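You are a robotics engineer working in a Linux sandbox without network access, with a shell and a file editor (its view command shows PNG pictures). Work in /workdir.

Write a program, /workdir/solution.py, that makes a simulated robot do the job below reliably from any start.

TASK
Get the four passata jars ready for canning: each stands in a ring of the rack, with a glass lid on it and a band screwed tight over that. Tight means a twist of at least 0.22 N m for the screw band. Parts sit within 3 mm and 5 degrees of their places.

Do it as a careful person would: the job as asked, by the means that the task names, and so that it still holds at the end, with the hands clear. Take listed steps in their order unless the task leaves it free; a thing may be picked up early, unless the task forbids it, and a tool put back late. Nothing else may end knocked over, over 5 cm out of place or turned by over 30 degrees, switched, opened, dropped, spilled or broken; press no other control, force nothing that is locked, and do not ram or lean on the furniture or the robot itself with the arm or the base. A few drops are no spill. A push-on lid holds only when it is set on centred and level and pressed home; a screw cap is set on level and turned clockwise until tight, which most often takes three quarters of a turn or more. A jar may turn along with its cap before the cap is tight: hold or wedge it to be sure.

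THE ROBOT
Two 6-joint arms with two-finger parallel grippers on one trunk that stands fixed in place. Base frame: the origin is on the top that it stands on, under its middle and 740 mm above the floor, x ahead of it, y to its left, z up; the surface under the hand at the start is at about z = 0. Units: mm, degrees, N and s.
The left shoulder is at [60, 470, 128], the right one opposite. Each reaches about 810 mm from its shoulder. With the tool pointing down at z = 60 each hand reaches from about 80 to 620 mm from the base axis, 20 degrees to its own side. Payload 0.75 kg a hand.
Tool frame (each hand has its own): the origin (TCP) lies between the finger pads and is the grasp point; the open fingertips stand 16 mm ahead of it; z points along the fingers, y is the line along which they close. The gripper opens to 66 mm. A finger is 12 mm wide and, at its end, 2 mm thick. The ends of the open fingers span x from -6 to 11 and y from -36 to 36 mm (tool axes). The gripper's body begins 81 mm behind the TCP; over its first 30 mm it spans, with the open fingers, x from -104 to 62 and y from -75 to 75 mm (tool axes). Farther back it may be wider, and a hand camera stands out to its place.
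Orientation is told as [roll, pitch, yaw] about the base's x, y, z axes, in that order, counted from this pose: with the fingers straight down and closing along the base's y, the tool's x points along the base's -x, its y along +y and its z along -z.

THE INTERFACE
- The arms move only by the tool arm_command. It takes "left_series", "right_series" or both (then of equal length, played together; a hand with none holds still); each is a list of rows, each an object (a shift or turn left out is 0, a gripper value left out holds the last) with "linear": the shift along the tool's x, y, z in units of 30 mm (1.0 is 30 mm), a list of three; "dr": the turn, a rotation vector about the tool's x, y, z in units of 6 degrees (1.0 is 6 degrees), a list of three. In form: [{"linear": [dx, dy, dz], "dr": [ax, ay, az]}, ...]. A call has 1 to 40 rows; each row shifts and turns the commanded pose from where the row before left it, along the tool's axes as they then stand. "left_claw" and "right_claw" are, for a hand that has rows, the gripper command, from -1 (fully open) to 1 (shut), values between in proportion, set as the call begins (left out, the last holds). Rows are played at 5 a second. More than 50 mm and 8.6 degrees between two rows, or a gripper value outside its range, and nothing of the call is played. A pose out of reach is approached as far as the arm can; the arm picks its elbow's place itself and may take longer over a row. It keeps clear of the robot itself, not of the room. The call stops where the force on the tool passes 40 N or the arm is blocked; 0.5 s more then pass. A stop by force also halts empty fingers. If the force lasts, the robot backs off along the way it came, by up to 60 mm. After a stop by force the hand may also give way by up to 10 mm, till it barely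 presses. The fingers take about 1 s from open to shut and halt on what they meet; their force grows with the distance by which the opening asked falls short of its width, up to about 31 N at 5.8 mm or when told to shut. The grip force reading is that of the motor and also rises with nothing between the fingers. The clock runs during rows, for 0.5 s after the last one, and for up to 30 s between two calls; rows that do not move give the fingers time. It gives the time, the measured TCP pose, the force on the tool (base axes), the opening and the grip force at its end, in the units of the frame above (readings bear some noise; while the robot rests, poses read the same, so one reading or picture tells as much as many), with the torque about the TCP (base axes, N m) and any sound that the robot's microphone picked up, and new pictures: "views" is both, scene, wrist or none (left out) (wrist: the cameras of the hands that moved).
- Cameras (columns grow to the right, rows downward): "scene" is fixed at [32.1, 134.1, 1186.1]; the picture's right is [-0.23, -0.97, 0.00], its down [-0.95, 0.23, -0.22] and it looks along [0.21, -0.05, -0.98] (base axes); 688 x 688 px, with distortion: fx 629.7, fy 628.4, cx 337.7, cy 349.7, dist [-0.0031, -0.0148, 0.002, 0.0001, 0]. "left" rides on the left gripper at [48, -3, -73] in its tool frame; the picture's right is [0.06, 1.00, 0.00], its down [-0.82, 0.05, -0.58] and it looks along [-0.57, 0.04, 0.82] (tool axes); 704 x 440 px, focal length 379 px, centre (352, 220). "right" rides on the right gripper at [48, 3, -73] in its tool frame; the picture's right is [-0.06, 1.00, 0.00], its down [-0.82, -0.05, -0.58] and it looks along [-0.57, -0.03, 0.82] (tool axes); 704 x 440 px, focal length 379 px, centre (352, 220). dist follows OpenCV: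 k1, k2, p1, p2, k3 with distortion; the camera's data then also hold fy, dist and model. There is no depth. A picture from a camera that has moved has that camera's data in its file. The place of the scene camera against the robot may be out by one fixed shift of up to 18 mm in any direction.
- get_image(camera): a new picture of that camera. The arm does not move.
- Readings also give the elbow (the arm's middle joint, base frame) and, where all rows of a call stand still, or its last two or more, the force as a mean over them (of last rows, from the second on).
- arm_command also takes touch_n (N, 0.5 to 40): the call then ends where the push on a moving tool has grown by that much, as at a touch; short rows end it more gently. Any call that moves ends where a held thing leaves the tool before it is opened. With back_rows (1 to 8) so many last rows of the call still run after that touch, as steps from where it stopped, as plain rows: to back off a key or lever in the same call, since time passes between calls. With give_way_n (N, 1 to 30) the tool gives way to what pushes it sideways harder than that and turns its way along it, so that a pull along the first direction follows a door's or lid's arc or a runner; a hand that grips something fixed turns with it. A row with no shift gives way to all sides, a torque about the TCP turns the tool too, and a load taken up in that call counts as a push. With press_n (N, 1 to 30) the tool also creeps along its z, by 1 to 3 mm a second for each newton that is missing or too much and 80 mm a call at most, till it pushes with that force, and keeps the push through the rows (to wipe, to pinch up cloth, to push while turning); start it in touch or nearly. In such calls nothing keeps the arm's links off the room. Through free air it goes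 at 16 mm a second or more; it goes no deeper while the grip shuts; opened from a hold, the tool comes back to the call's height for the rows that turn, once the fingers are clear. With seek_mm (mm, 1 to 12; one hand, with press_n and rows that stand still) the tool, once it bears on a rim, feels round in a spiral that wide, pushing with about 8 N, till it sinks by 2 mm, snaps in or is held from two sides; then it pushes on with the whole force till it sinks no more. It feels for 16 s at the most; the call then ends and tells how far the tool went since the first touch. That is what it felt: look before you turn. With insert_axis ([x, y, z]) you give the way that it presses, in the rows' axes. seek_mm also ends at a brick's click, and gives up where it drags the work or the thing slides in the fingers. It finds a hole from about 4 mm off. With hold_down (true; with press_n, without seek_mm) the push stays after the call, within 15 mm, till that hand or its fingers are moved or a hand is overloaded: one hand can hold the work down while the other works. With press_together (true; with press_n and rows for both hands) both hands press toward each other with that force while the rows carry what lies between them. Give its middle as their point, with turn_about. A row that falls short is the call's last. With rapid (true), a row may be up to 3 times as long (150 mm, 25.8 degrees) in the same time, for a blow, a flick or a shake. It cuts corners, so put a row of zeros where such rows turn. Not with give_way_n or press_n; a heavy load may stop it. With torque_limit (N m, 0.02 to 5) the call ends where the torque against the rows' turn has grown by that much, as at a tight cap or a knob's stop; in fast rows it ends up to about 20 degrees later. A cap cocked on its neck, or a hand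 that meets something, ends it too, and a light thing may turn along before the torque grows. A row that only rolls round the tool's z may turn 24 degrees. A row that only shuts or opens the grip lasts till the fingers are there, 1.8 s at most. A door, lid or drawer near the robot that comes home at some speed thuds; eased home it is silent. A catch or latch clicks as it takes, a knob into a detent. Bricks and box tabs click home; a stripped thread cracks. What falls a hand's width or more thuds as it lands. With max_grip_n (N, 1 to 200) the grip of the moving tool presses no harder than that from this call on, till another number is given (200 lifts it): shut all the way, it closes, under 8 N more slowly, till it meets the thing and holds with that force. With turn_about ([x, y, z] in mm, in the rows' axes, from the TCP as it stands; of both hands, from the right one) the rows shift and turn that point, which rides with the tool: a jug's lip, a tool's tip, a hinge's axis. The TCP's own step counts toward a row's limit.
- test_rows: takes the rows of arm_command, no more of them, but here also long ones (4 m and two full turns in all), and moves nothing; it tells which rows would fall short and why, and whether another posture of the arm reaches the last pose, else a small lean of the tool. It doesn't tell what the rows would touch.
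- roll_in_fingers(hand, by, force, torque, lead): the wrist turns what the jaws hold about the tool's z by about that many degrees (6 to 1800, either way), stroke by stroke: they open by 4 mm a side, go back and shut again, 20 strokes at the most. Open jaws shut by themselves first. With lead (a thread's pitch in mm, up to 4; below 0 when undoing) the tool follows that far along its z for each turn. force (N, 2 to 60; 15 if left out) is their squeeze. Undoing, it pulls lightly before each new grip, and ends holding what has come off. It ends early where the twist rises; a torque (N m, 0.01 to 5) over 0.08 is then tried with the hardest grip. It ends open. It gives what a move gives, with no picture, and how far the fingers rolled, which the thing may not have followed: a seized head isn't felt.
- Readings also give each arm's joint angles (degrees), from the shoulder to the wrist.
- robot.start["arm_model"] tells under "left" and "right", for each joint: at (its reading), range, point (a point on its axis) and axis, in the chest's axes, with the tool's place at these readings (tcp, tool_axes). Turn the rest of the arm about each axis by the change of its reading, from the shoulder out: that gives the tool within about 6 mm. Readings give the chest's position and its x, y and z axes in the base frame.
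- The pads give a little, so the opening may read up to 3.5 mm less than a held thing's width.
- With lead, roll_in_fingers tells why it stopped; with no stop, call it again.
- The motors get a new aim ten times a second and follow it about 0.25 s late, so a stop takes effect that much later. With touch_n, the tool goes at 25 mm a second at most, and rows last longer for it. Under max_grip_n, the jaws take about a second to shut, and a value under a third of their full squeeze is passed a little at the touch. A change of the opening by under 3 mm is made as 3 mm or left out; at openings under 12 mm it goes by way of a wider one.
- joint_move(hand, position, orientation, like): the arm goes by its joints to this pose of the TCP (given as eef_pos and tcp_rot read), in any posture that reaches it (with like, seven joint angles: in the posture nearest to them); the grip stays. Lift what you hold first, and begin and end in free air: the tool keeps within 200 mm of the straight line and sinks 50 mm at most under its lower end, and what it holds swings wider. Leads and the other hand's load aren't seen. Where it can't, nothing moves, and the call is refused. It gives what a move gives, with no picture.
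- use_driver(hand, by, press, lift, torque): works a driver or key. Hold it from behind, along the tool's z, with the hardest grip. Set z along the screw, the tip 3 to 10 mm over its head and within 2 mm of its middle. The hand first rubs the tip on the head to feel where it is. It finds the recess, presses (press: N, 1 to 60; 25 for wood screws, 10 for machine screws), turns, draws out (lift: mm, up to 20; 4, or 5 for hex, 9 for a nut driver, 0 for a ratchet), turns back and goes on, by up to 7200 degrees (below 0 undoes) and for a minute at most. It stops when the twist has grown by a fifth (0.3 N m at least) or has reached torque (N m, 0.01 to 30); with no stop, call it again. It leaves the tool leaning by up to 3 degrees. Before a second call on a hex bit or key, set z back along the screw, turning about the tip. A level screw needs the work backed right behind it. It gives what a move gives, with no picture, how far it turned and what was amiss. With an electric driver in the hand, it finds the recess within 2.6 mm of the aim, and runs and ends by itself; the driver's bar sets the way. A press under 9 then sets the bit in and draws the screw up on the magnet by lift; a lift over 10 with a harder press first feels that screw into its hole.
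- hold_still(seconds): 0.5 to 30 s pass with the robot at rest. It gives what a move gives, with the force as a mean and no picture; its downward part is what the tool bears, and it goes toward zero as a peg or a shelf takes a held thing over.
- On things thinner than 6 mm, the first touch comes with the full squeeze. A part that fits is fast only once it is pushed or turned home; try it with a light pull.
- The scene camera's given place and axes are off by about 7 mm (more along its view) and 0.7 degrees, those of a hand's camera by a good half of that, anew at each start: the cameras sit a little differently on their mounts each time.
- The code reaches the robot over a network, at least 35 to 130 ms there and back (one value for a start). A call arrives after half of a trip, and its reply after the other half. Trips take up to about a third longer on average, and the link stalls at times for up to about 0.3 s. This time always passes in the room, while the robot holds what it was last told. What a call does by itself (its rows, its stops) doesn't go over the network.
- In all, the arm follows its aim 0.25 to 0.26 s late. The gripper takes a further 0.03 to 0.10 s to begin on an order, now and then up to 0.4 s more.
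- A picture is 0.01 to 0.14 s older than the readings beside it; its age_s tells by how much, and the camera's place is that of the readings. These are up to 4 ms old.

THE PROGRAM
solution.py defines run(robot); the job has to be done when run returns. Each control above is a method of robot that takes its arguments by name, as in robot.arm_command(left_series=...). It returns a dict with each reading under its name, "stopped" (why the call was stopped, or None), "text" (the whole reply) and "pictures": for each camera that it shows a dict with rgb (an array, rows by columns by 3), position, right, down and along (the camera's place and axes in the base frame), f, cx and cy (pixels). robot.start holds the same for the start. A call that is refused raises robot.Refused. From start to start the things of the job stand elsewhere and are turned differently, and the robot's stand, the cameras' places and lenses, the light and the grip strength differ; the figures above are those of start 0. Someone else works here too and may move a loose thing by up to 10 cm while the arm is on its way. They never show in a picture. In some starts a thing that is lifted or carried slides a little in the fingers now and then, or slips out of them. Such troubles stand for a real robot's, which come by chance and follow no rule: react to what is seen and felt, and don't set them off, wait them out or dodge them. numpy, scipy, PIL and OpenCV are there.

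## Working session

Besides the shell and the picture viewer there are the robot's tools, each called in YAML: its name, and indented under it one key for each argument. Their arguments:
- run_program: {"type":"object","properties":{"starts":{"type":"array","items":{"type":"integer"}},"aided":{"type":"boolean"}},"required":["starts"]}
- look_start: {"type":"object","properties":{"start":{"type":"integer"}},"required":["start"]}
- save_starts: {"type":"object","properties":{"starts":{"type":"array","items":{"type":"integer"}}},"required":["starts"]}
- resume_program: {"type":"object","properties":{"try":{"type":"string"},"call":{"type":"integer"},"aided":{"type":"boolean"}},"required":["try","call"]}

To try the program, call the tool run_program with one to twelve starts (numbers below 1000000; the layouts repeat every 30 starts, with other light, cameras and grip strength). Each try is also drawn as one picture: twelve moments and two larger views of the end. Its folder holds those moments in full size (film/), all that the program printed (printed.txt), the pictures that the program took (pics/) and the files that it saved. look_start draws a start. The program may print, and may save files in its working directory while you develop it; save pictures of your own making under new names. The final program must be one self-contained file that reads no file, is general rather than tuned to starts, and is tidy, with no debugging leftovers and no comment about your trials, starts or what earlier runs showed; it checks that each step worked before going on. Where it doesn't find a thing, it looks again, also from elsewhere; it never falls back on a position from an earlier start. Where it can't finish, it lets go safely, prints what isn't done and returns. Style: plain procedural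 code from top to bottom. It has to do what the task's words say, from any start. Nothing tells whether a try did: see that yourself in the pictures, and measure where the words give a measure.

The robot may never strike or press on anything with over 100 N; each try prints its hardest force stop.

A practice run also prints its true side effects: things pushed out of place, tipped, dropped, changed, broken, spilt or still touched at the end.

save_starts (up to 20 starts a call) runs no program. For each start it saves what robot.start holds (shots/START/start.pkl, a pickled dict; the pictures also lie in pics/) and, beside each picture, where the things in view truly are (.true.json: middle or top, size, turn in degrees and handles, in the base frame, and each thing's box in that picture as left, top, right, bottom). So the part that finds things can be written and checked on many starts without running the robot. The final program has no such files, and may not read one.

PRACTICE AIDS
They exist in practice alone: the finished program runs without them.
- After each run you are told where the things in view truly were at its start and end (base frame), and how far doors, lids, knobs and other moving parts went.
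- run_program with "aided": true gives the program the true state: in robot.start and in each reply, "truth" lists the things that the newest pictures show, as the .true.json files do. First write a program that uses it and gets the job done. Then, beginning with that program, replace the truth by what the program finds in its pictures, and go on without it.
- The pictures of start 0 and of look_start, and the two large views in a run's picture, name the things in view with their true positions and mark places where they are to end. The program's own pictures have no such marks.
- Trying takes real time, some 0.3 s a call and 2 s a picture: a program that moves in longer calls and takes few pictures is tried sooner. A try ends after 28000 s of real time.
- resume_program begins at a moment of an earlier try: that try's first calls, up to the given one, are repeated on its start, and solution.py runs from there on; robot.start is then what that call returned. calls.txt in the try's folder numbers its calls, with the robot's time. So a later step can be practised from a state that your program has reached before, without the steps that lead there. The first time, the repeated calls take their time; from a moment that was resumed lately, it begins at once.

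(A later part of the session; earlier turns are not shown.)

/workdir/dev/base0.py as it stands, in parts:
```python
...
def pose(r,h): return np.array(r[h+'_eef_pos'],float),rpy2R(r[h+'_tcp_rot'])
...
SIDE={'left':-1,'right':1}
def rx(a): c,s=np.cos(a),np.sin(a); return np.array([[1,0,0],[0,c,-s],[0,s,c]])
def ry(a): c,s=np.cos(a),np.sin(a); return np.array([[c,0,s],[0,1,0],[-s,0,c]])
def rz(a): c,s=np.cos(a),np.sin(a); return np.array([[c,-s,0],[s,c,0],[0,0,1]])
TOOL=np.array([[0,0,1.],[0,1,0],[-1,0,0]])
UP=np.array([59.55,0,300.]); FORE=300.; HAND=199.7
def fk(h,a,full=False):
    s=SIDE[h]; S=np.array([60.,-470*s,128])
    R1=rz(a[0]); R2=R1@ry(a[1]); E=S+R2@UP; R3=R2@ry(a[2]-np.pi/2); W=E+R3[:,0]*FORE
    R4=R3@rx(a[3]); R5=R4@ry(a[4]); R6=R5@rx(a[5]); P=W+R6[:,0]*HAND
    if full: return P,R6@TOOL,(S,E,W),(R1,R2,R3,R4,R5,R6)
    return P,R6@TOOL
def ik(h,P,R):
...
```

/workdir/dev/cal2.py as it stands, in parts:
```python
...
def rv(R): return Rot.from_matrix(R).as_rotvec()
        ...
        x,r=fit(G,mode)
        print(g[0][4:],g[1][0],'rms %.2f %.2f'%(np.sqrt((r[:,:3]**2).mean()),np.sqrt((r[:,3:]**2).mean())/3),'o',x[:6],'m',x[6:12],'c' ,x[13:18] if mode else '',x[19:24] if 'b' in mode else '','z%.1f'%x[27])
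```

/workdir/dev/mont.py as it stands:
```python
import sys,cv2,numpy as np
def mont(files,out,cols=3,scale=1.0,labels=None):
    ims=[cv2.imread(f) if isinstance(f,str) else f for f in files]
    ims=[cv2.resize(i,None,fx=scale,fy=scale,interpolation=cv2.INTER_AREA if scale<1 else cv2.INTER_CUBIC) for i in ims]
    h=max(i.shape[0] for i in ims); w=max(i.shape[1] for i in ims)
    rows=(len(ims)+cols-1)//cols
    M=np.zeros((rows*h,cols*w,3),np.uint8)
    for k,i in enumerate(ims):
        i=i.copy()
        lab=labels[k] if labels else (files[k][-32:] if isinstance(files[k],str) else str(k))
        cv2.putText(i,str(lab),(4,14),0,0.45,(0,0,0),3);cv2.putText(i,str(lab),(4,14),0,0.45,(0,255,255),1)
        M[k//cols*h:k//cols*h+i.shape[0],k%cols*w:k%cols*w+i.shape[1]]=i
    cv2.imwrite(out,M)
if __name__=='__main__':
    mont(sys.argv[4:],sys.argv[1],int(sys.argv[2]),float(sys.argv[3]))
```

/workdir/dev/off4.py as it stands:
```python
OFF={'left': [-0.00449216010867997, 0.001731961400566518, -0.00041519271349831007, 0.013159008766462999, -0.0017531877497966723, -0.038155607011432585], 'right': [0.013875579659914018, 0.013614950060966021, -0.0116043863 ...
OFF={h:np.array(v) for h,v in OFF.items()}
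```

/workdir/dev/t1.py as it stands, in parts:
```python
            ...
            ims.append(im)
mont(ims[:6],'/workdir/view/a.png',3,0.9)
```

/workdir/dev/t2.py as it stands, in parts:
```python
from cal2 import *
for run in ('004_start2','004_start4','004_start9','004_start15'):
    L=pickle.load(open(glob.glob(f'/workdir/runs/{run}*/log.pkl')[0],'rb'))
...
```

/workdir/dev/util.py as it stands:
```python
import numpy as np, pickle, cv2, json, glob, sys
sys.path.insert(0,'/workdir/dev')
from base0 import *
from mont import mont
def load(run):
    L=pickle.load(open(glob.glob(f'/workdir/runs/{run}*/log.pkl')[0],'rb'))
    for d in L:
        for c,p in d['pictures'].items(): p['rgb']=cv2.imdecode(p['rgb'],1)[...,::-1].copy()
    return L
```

```bash
cd /workdir; cat > dev/hull.py <<'E'
from util import *
CAL=pickle.load(open('/workdir/dev/calib.pkl','rb'))
L=load('011'); H=[d for d in L if d['tag']=='hull']
oL,mC,mR=CAL[('004_start4','left')]; oR=CAL[('004_start4','right')][0]
xs=np.arange(-130,131,2.);ys=np.arange(-100,101,2.);zs=np.arange(-200,25,2.)
G=np.stack(np.meshgrid(xs,ys,zs,indexing='ij'),-1).reshape(-1,3); miss=np.zeros(len(G))
for d in H:
    P,R=fk('left',ik('left',*pose(d,'left'))+oL); C=P+R@mC; Rc=R@mR
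    P,R=fk('right',ik('right',*pose(d,'right'))+oR)
    Q=(G@R.T+P-C)@Rc; u=(Q[:,0]/Q[:,2]*379.3+351.5).round().astype(int).clip(0,703); v=(Q[:,1]/Q[:,2]*379.3+219.5).round().astype(int).clip(0,439)
    m=cv2.dilate((d['pictures']['left']['rgb'].max(-1)<115).astype('u1'),np.ones((2,2)))
    miss+=m[v,u]==0
V=(miss<=1).reshape(len(xs),len(ys),len(zs))
np.save('/workdir/dev/hull.npy',V)
def im(A,ax,ay):
    I=cv2.resize((255-A.T*160).astype('u1'),None,fx=5,fy=5,interpolation=0); I=cv2.cvtColor(I,cv2.COLOR_GRAY2BGR)
    for k,a in ((0,ax),(1,ay)):
        for i,v in enumerate(a):
            if v%20==0:
                p=i*5+2
                cv2.line(I,(p,0) if k==0 else (0,p),(p,9999) if k==0 else (9999,p),(200,120,0),1); cv2.putText(I,'%d'%v,(p,28) if k==0 else (0,p),0,.35,(0,0,200))
    return I
mont([im(V.any(1),xs,zs),im(V.any(0),ys,zs),im(V[:,:,zs>-100].any(2),xs,ys)],'/workdir/view/b.png',3,1,['xz','yz','xy z>-100'])
mont([d['pictures']['left']['rgb'][::-1,::-1,::-1][40:370,190:530].copy() for d in H[:12:2]],'/workdir/view/a.png',6,1)
a=cv2.imread('/workdir/view/a.png');b=cv2.imread('/workdir/view/b.png'); mont([a,b],'/workdir/view/a.png',1)
E
cd dev; python3 hull.py
```

```text
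(no output)
```

View /workdir/view/a.png

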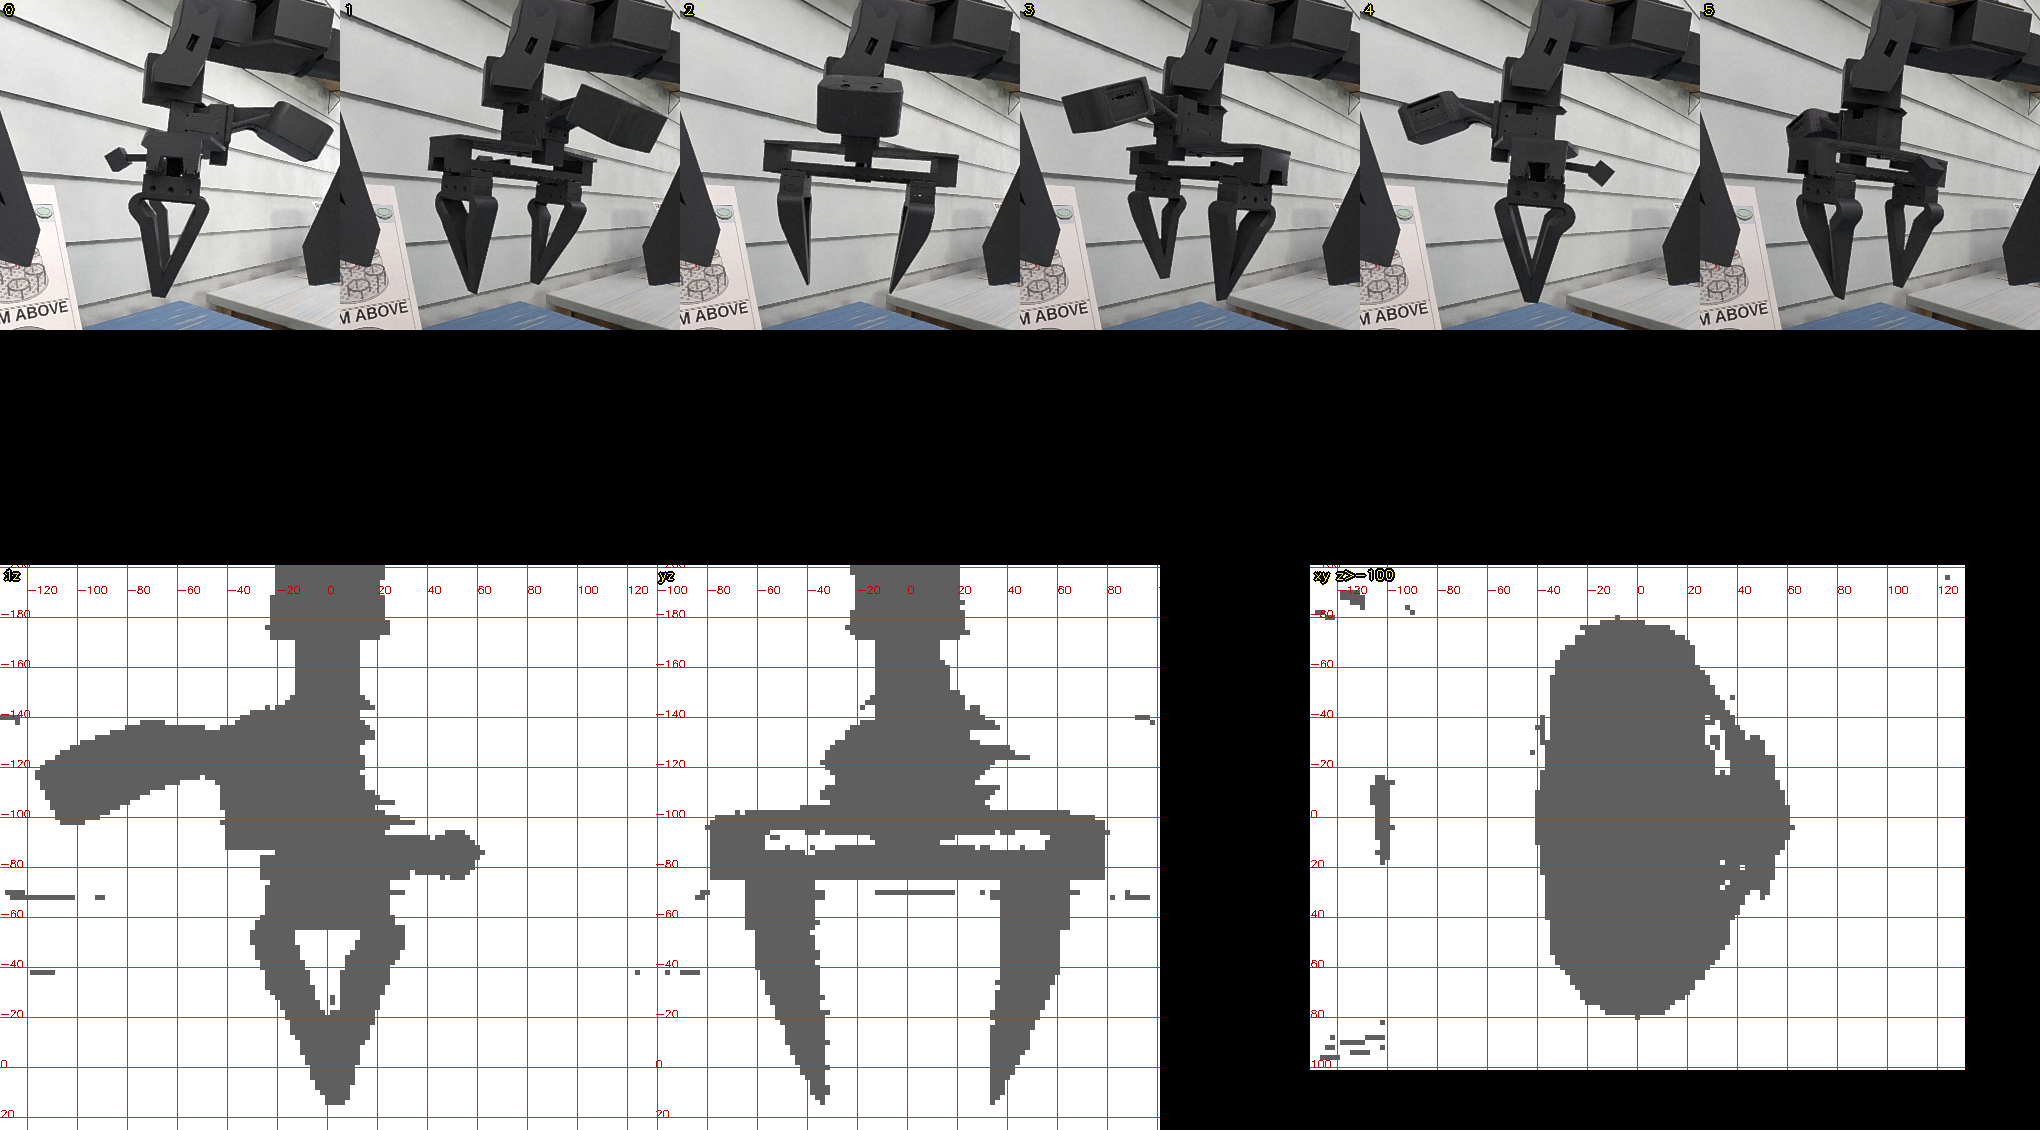

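```bash
cd /workdir/dev; cat > cal4.py <<'E'
from cal2 import *
names=['bx','by','bz','tx','ty','l1','l2','g0','g1','g2','g3','g4','g5','c1','c2','c3','c4']
def fk2(h,a,e):
    s=SIDE[h]; S=np.array([60.,-470*s,128])+e[:3]
    R1=Rot.from_rotvec([e[3],e[4],0],degrees=True).as_matrix()@rz(a[0]); R2=R1@ry(a[1]); E=S+R2@(UP*(1+e[5]/300)); R3=R2@ry(a[2]-np.pi/2); W=E+R3@[FORE+e[6],0,0]
    R4=R3@rx(a[3]); R5=R4@ry(a[4]); R6=R5@rx(a[5]); P=W+R6[:,0]*HAND
    return P,R6@TOOL
def fit(G,fr):
    free=[names.index(n) for n in fr]
    mC=np.mean([d['tR'].T@(d['Cr']-d['tp']) for d in G],0); mR=Rot.from_matrix([d['tR'].T@d['Rr'] for d in G]).mean().as_matrix()
    am=np.mean([d['a'] for d in G],0); tm=np.mean([d['tau'] for d in G],0)
    def res(y):
        x=y[:15]; e=np.zeros(len(names)); e[free]=y[15:]
        out=[]
        for d in G:
            a=d['a']+np.radians(x[:6])+e[7:13]/100*(d['a']-am)+np.radians(np.r_[0,e[13:17],0])*(d['tau']-tm)
            P,R=fk2(d['h'],a,e)
            C=P+R@(mC+x[6:9]); Rc=R@Rot.from_rotvec(x[9:12],degrees=True).as_matrix()@mR
            Rz=rz(np.radians(d['rack'][2]+x[12])); Cw=Rz@d['C']+[*(d['rack'][:2]+x[13:15]),3]; Rw=Rz@d['R']
            out.append(np.r_[C-Cw,np.degrees(rv(Rc@Rw.T))*3])
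        return np.r_[np.ravel(out),x[:6]*.02,x[6:9]*.02,x[9:12]*.3,e*.02,x[12]*1,x[13:15]*1]
    s=least_squares(res,np.zeros(15+len(free))); r=s.fun[:6*len(G)].reshape(-1,6)
    return s.x,r
for fr in (['bx','by','bz'],['bx','by','bz','tx','ty'],['g0','g1','g2','g3','g4','g5'],['bx','by','bz','c1','c2','c3','c4']):
    print('free',fr)
    for g in groups:
        G=[d for d in D if (d['run'],d['h'])==g]
        x,r=fit(G,fr)
        print(g[0][9:],g[1][0],'rms %.2f %.2f'%(np.sqrt((r[:,:3]**2).mean()),np.sqrt((r[:,3:]**2).mean())/3),'o',x[:6],'m',x[6:9],'rk',x[12:13],x[15:])
E
python3 cal4.py
```

```text
free ['bx', 'by', 'bz']
15 l rms 0.38 0.07 o [ 0.3  -0.29 -0.36 -1.73 -0.45 -2.86] m [ 3.45 -3.4  -1.87] rk [-0.] [-1.38  1.47 -1.99]
15 r rms 0.25 0.07 o [-1.49  0.16 -1.11  5.16 -0.73  1.14] m [ 2.2   1.76 -1.99] rk [0.02] [-7.51 -6.14 -1.42]
2 l rms 0.60 0.11 o [ 0.14  0.16 -0.44 -0.29  4.1   2.34] m [0.35 4.04 4.63] rk [0.05] [12.8   1.04  0.93]
2 r rms 0.27 0.06 o [ 0.5   0.03 -0.07 -0.85 -1.04  0.36] m [ 2.99  2.85 -0.89] rk [0.] [-2.62 -0.96  0.34]
4 l rms 0.19 0.04 o [ 0.13  0.03 -0.03  0.76 -0.02 -2.17] m [-6.76  2.27  2.67] rk [-0.01] [-2.64 -2.09 -0.15]
4 r rms 0.28 0.07 o [ 1.6   0.1  -0.14 -3.41  1.17  2.21] m [ 0.46 -1.32 -5.4 ] rk [-0.03] [8.83 0.32 0.5 ]
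9 l rms 0.20 0.04 o [ 0.61 -0.2   0.09 -1.92  0.58 -1.09] m [-7.05  2.71  8.61] rk [0.01] [ 1.9   0.83 -0.76]
9 r rms 0.23 0.06 o [-0.99 -0.13 -0.1   3.4   0.14 -2.33] m [-5.49  1.09  1.63] rk [-0.] [ 0.03 -3.89 -0.63]
free ['bx', 'by', 'bz', 'tx', 'ty']
15 l rms 0.18 0.04 o [ 0.41 -0.07 -0.46 -1.24 -0.51 -2.79] m [ 3.11 -3.33 -1.45] rk [-0.01] [-4.17  1.04 -0.55 -0.24  0.45]
15 r rms 0.21 0.06 o [-1.51  0.17 -1.    4.92 -0.8   1.13] m [ 1.98  1.83 -1.66] rk [0.02] [-8.32 -5.43 -0.87  0.2   0.21]
2 l rms 0.32 0.07 o [ 0.18 -1.   -0.47  0.3   4.23  2.41] m [0.98 4.02 3.35] rk [0.04] [10.58 -0.87 -0.89  0.7   1.1 ]
2 r rms 0.27 0.05 o [ 0.5   0.1  -0.07 -0.87 -1.04  0.37] m [ 2.95  2.86 -0.84] rk [0.] [-2.65 -0.92  0.4   0.07 -0.03]
4 l rms 0.19 0.04 o [ 0.13  0.08 -0.02  0.75 -0.02 -2.16] m [-6.78  2.28  2.71] rk [-0.01] [-2.61 -2.09 -0.11 -0.04 -0.04]
4 r rms 0.19 0.04 o [ 1.58 -0.46 -0.17 -3.73  1.22  2.2 ] m [ 0.66 -1.41 -5.78] rk [-0.03] [ 7.67  0.95 -0.   -0.4   0.53]
9 l rms 0.19 0.04 o [ 0.61 -0.24  0.09 -1.97  0.59 -1.09] m [-7.02  2.71  8.57] rk [0.01] [ 2.12  0.89 -0.87  0.05 -0.04]
9 r rms 0.19 0.05 o [-1.07  0.4   0.01  3.26  0.05 -2.41] m [-5.77  0.92  2.23] rk [-0.] [-0.79 -3.34  0.66  0.52 -0.15]
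free ['g0', 'g1', 'g2', 'g3', 'g4', 'g5']
15 l rms 0.36 0.09 o [ 0.26 -0.54  0.07 -1.74 -0.61 -2.84] m [ 2.72 -3.46 -0.33] rk [-0.08] [ 0.73 -0.05 -0.16 -0.19  0.13  0.02]
15 r rms 0.49 0.13 o [-1.24 -1.58  0.8   5.23 -0.81  1.13] m [0.31 1.81 2.75] rk [0.28] [ 2.39  0.39 -0.98 -0.62 -0.9  -0.02]
2 l rms 0.62 0.13 o [ 1.18  0.82 -1.27 -0.25  4.16  2.28] m [1.5  3.88 2.33] rk [1.15] [-1.31  0.19  0.49 -0.78  0.09  0.05]
2 r rms 0.29 0.06 o [ 0.68 -0.31  0.2  -0.86 -0.97  0.37] m [ 2.71  2.82 -0.04] rk [0.18] [ 0.45  0.04 -0.22 -0.26 -0.19  0.06]
4 l rms 0.18 0.04 o [-0.26  0.09 -0.08  0.76 -0.02 -2.17] m [-6.82  2.28  2.61] rk [-0.39] [ 0.05  0.04  0.13  0.12  0.23 -0.02]
4 r rms 0.32 0.09 o [ 0.79  0.87 -1.02 -3.41  1.29  2.22] m [ 1.22 -1.49 -7.65] rk [-0.86] [-1.25  0.    0.64  0.13  0.46 -0.05]
9 l rms 0.19 0.04 o [ 0.84 -0.29  0.19 -1.91  0.57 -1.1 ] m [-7.45  2.68  9.56] rk [0.25] [ 0.25  0.26  0.15 -0.07  0.04 -0.02]
9 r rms 0.29 0.09 o [-1.27 -0.61  0.5   3.41  0.07 -2.38] m [-5.71  1.04  2.43] rk [-0.26] [ 0.63  0.03 -0.35 -0.3  -0.22  0.01]
free ['bx', 'by', 'bz', 'c1', 'c2', 'c3', 'c4']
15 l rms 0.34 0.07 o [ 0.4  -0.12 -0.46 -1.72 -0.49 -2.77] m [ 3.59 -3.34 -2.38] rk [-0.01] [-2.39  1.73 -1.87 -0.03  0.09 -0.19 -0.63]
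15 r rms 0.22 0.07 o [-1.5   0.3  -1.25  5.14 -0.71  1.13] m [ 2.42  1.76 -2.65] rk [0.02] [-8.03 -6.43 -1.83 -0.03 -0.14 -0.46 -0.16]
2 l rms 0.58 0.09 o [ 0.17  0.08 -0.35 -0.3   4.06  2.39] m [0.23 4.06 5.51] rk [0.05] [12.72  0.79  1.71  0.02 -0.37  1.14  0.52]
2 r rms 0.27 0.06 o [ 0.5   0.05 -0.08 -0.85 -1.04  0.37] m [ 3.    2.86 -0.94] rk [0.] [-2.63 -1.01  0.37 -0.   -0.09  0.08  0.02]
4 l rms 0.18 0.04 o [ 0.13  0.04 -0.03  0.76 -0.02 -2.16] m [-6.73  2.28  2.53] rk [-0.01] [-2.7  -2.06 -0.21 -0.   -0.06 -0.06 -0.2 ]
4 r rms 0.26 0.06 o [ 1.6   0.06 -0.1  -3.42  1.16  2.2 ] m [ 0.4  -1.35 -5.02] rk [-0.03] [ 8.82  0.5   0.78  0.01 -0.15  0.46  0.22]
9 l rms 0.19 0.04 o [ 0.59 -0.29  0.12 -1.92  0.63 -1.11] m [-7.04  2.68  8.67] rk [0.01] [ 2.21  0.6  -1.24  0.01 -0.05  0.05  0.11]
9 r rms 0.22 0.05 o [-1.04  0.03 -0.2   3.39  0.09 -2.38] m [-5.36  1.05  1.02] rk [-0.] [-0.76 -4.19 -0.73 -0.03  0.04 -0.41 -0.49]
```

```bash
cd /workdir; ls; ls dev runs; cat dev/base0.py; cat dev/mot0.py; cat dev/mk.sh
```

```text
dev
pics
runs
shots
solution.py
start0
view
dev:
base0.py
cal1.pkl
cal1.py
cal2.py
cal3.py
cal4.py
calib.pkl
g1.py
grid.py
hull.npy
hull.py
mk.sh
mont.py
mot0.py
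off4.py
t1.py
t2.py
util.py

runs:
003_start0
004_start15
004_start2
004_start4
004_start9
005_start4
006_start4
007_start4
008_start4
009_start4
010_start4
011_start4
import numpy as np, pickle, time, cv2
from scipy.spatial.transform import Rotation as Rot
np.set_printoptions(precision=2,suppress=True,linewidth=160)
R0=np.diag([-1.,1,-1])
def rpy2R(a): return Rot.from_euler('xyz',a,degrees=True).as_matrix()@R0
def R2rpy(R): return Rot.from_matrix(R@R0).as_euler('xyz',degrees=True)
def pose(r,h): return np.array(r[h+'_eef_pos'],float),rpy2R(r[h+'_tcp_rot'])
LOG=[]
def rec(tag,r,**kw):
    d={k:v for k,v in r.items() if k not in('pictures',)}
    d['pictures']={c:{a:(cv2.imencode('.png',b[...,::-1])[1] if a=='rgb' else b) for a,b in p.items()} for c,p in (r.get('pictures') or {}).items()}
    d['tag']=tag; d.update(kw); LOG.append(d); return r
def dump(): pickle.dump(LOG,open('log.pkl','wb'))
def rows_to(p0,Ra,p1,Rb,step=25.,ang=7.,n=None):
    rv=Rot.from_matrix(Ra.T@Rb).as_rotvec(degrees=True)
    if n is None: n=int(max(1,np.ceil(np.linalg.norm(p1-p0)/step),np.ceil(np.linalg.norm(rv)/ang)))
    rows=[];R=Ra
    for i in range(n):
        rows.append({'linear':list(map(float,R.T@(p1-p0)/n/30)),'dr':list(map(float,rv/n/6))})
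        R=R@Rot.from_rotvec(rv/n,degrees=True).as_matrix()
    return rows
Z={'linear':[0,0,0],'dr':[0,0,0]}
def show(tag,r,h):
    print(tag,'t',r['time'],r[h+'_eef_pos'],r[h+'_tcp_rot'],'F',r[h+'_contact_force'],'T',r[h+'_ft_torque'],'q',r[h+'_joint angles'],'gap',r[h+'_finger_gap'],r[h+'_finger_force'],r['stopped'])
SIDE={'left':-1,'right':1}
def rx(a): c,s=np.cos(a),np.sin(a); return np.array([[1,0,0],[0,c,-s],[0,s,c]])
def ry(a): c,s=np.cos(a),np.sin(a); return np.array([[c,0,s],[0,1,0],[-s,0,c]])
def rz(a): c,s=np.cos(a),np.sin(a); return np.array([[c,-s,0],[s,c,0],[0,0,1]])
TOOL=np.array([[0,0,1.],[0,1,0],[-1,0,0]])
UP=np.array([59.55,0,300.]); FORE=300.; HAND=199.7
def fk(h,a,full=False):
    s=SIDE[h]; S=np.array([60.,-470*s,128])
    R1=rz(a[0]); R2=R1@ry(a[1]); E=S+R2@UP; R3=R2@ry(a[2]-np.pi/2); W=E+R3[:,0]*FORE
    R4=R3@rx(a[3]); R5=R4@ry(a[4]); R6=R5@rx(a[5]); P=W+R6[:,0]*HAND
    if full: return P,R6@TOOL,(S,E,W),(R1,R2,R3,R4,R5,R6)
    return P,R6@TOOL
def ik(h,P,R):
    s=SIDE[h]; S=np.array([60.,-470*s,128]); W=P-R[:,2]*HAND-S
    a0=np.arctan2(W[1],W[0]); r=np.hypot(W[0],W[1]); d=np.hypot(r,W[2]); U=np.linalg.norm(UP); off=np.arctan2(UP[0],UP[2])
    c=(d*d-U*U-FORE**2)/(2*U*FORE)
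    if abs(c)>1: return None
    bend=np.arccos(c)
    a1=np.arctan2(r,W[2])-np.arctan2(FORE*np.sin(bend),U+FORE*np.cos(bend))-off; a2=bend+off
    M=(rz(a0)@ry(a1+a2-np.pi/2)).T@R@TOOL.T
    a4=np.arccos(np.clip(M[0,0],-1,1)); a3=np.arctan2(M[1,0],-M[2,0]); a5=np.arctan2(M[0,1],M[0,2])
    return np.array([a0,a1,a2,a3,a4,a5])
def q2a(h,q): s=SIDE[h]; return np.radians([s*q[0],q[1],q[3],s*q[4],q[5],s*q[6]])
def a2q(h,a): s=SIDE[h]; a=np.degrees(a); return [float(x) for x in (s*a[0],a[1],0,a[2],s*a[3],a[4],s*a[5])]
DOWN=np.array([0,0,-1.])
SAG=np.radians([0,.15,.16,1.1,.7,0]); FRIC=np.radians([.23,.58,.45,.12,.09,.32])
def grav(h,a,load=0.):
    P,R,(S,E,W),Rs=fk(h,a,True)
    g=np.array([0,0,-9.81e-3])
    H=W+Rs[5][:,0]*90-R[:,0]*10
    ms=[(0.8,S+(E-S)*.7,1),(0.3,E+(W-E)*.35,2),(0.45,E+(W-E)*.85,2),(0.1,W+Rs[5][:,0]*45,4),(0.6,H,5),(load,P,5)]
    ax=[(S,np.array([0,0,1.])),(S,Rs[0][:,1]),(E,Rs[0][:,1]),(W,Rs[3][:,0]),(W,Rs[4][:,1]),(W,Rs[5][:,0])]
    return np.array([sum(np.cross(c-o,m*g)@u for m,c,k in ms if k>=j) for j,(o,u) in enumerate(ax)])
def ik5(h,P,zd,roll):
    x=np.cross([0.123,1,0.05],zd); x/=np.linalg.norm(x)
    a=ik(h,np.asarray(P,float),np.stack([x,np.cross(zd,x),zd],1))
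    if a is not None: a[5]=roll
    return a
class S: pass
def setup(robot,off):
    S.robot=robot; S.r=rec('start',robot.start); S.off=off
    S.cmd={h:pose(S.r,h) for h in SIDE}; S.bias={h:np.zeros(6) for h in SIDE}
def read_a(h):
    a=ik(h,*pose(S.r,h)); b=q2a(h,S.r[h+'_joint angles'])
    return b if a is None or abs(a-b).max()>.01 else a
def true_a(h): return read_a(h)+S.off[h]
def true_pose(h): return fk(h,true_a(h))
def send(h,A,tag='',**kw):
    rows=[];P,R=S.cmd[h]
    for a in A:
        P1,R1=fk(h,a)
        rows.append({'linear':[float(v) for v in R.T@(P1-P)/30],'dr':[float(v) for v in Rot.from_matrix(R.T@R1).as_rotvec(degrees=True)/6]}); P,R=P1,R1
    for i in range(0,len(rows),40):
        k=dict(kw)
        if i+40<len(rows): k.pop('views',None)
        S.r=rec(tag,S.robot.arm_command(**{h+'_series':rows[i:i+40]},**k),hand=h)
        if S.r['stopped']: break
    S.cmd[h]=(P,R)
    if S.r['stopped']:
        a=read_a(h); S.cmd[h]=fk(h,a-SAG*grav(h,a)); S.bias[h][:]=0
    return S.r
def aim(h,a): return a-S.off[h]-SAG*grav(h,a)-S.bias[h]
def go(h,P,zd=DOWN,roll=None,speed=30.,tag='go',**kw):
    a0=true_a(h); P0,Ra=fk(h,a0); P=np.array(P,float); zd=np.array(zd,float)/np.linalg.norm(zd)
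    if roll is None: roll=a0[5]
    a1=ik5(h,P,zd,roll); Sx=np.array([60.,-470*SIDE[h]])
    pol=lambda p:np.array([np.arctan2(*(p[:2]-Sx)[::-1]),np.linalg.norm(p[:2]-Sx),p[2]])
    u0,u1=pol(P0),pol(P)
    L=np.linalg.norm((u1-u0)*[max(u0[1],u1[1]),1,1]); ang=np.degrees(abs(a1[5]-a0[5]-(a1[0]-a0[0]))+np.arccos(np.clip(Ra[:,2]@zd,-1,1)))
    n=int(np.ceil(1.5*max(L/speed,ang/7.,.5)))
    A=[];prev=a0;dirn=np.zeros(6)
    for i in range(1,n+1):
        t=i/n; t=t*t*(3-2*t); u=u0+(u1-u0)*t; z=Ra[:,2]*(1-t)+zd*t; z/=np.linalg.norm(z)
        a=ik5(h,[Sx[0]+u[1]*np.cos(u[0]),Sx[1]+u[1]*np.sin(u[0]),u[2]],z,a0[5]+(roll-a0[5])*t)
        dirn=np.where(abs(a-prev)>1e-4,np.clip((a-prev)/5e-4,-1,1),dirn); prev=a
        A.append(aim(h,a)+FRIC*dirn)
    A+=[A[-1]]*2+[aim(h,a1)]
    r=send(h,A,tag,**kw)
    S.target=a1
    return r
def fine(h,P,zd=DOWN,roll=None,tol=.7,n=4,**kw):
    for i in range(n):
        go(h,P,zd,roll,**kw); roll=S.target[5]
        e=true_a(h)-S.target; err=true_pose(h)[0]-P
        print('   fine',i,err,np.degrees(e))
        S.bias[h]+=e*.7
        if np.linalg.norm(err)<tol: break
def still(h,n=2,tag='still',**kw):
    S.r=rec(tag,S.robot.arm_command(**{h+'_series':[Z]*n},**kw),hand=h); return S.r
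def claw(h,gap,n=5,**kw): return still(h,n,'claw',**{h+'_claw':float(np.clip(1-gap/33,-1,1))},**kw)
def st(tag,h):
    P,R=true_pose(h); r=S.r
    print(tag,'t',r['time'],'P',P,'z',np.degrees(R[:2,2]),'roll %.1f'%np.degrees(true_a(h)[5]),'F',r[h+'_contact_force'],'T',r[h+'_ft_torque'],'gap',r[h+'_finger_gap'],r[h+'_finger_force'],(r['stopped'] or '')[:90], *[l for l in r['text'].split('\n') if not l.startswith(('left_','right_','time','chest','left joints','right joints'))])
def tr(name=None,near=None,quiet=False):
    S.r0=rec('scene',S.robot.get_image(camera='scene'))
    T={t['name'].split()[-1]:t for t in S.r0['truth'] if np.linalg.norm(np.array(t['centre'][:2])-near[:2])<45 or 'rack' in t['name']}
    if not quiet: print('    TRUE',*['%s %s y%d t%d %s'%(k,[int(v) for v in t['centre']],t['yaw'],t['tilt'],[int(v) for v in t['foot_top_z']]) for k,t in T.items()],sep=' | ')
    return T
#!/bin/bash
cd /workdir; cat dev/base0.py dev/mot0.py dev/off4.py | sed "s/print('   fine'.*/pass/" > solution.py; cat >> solution.py
```

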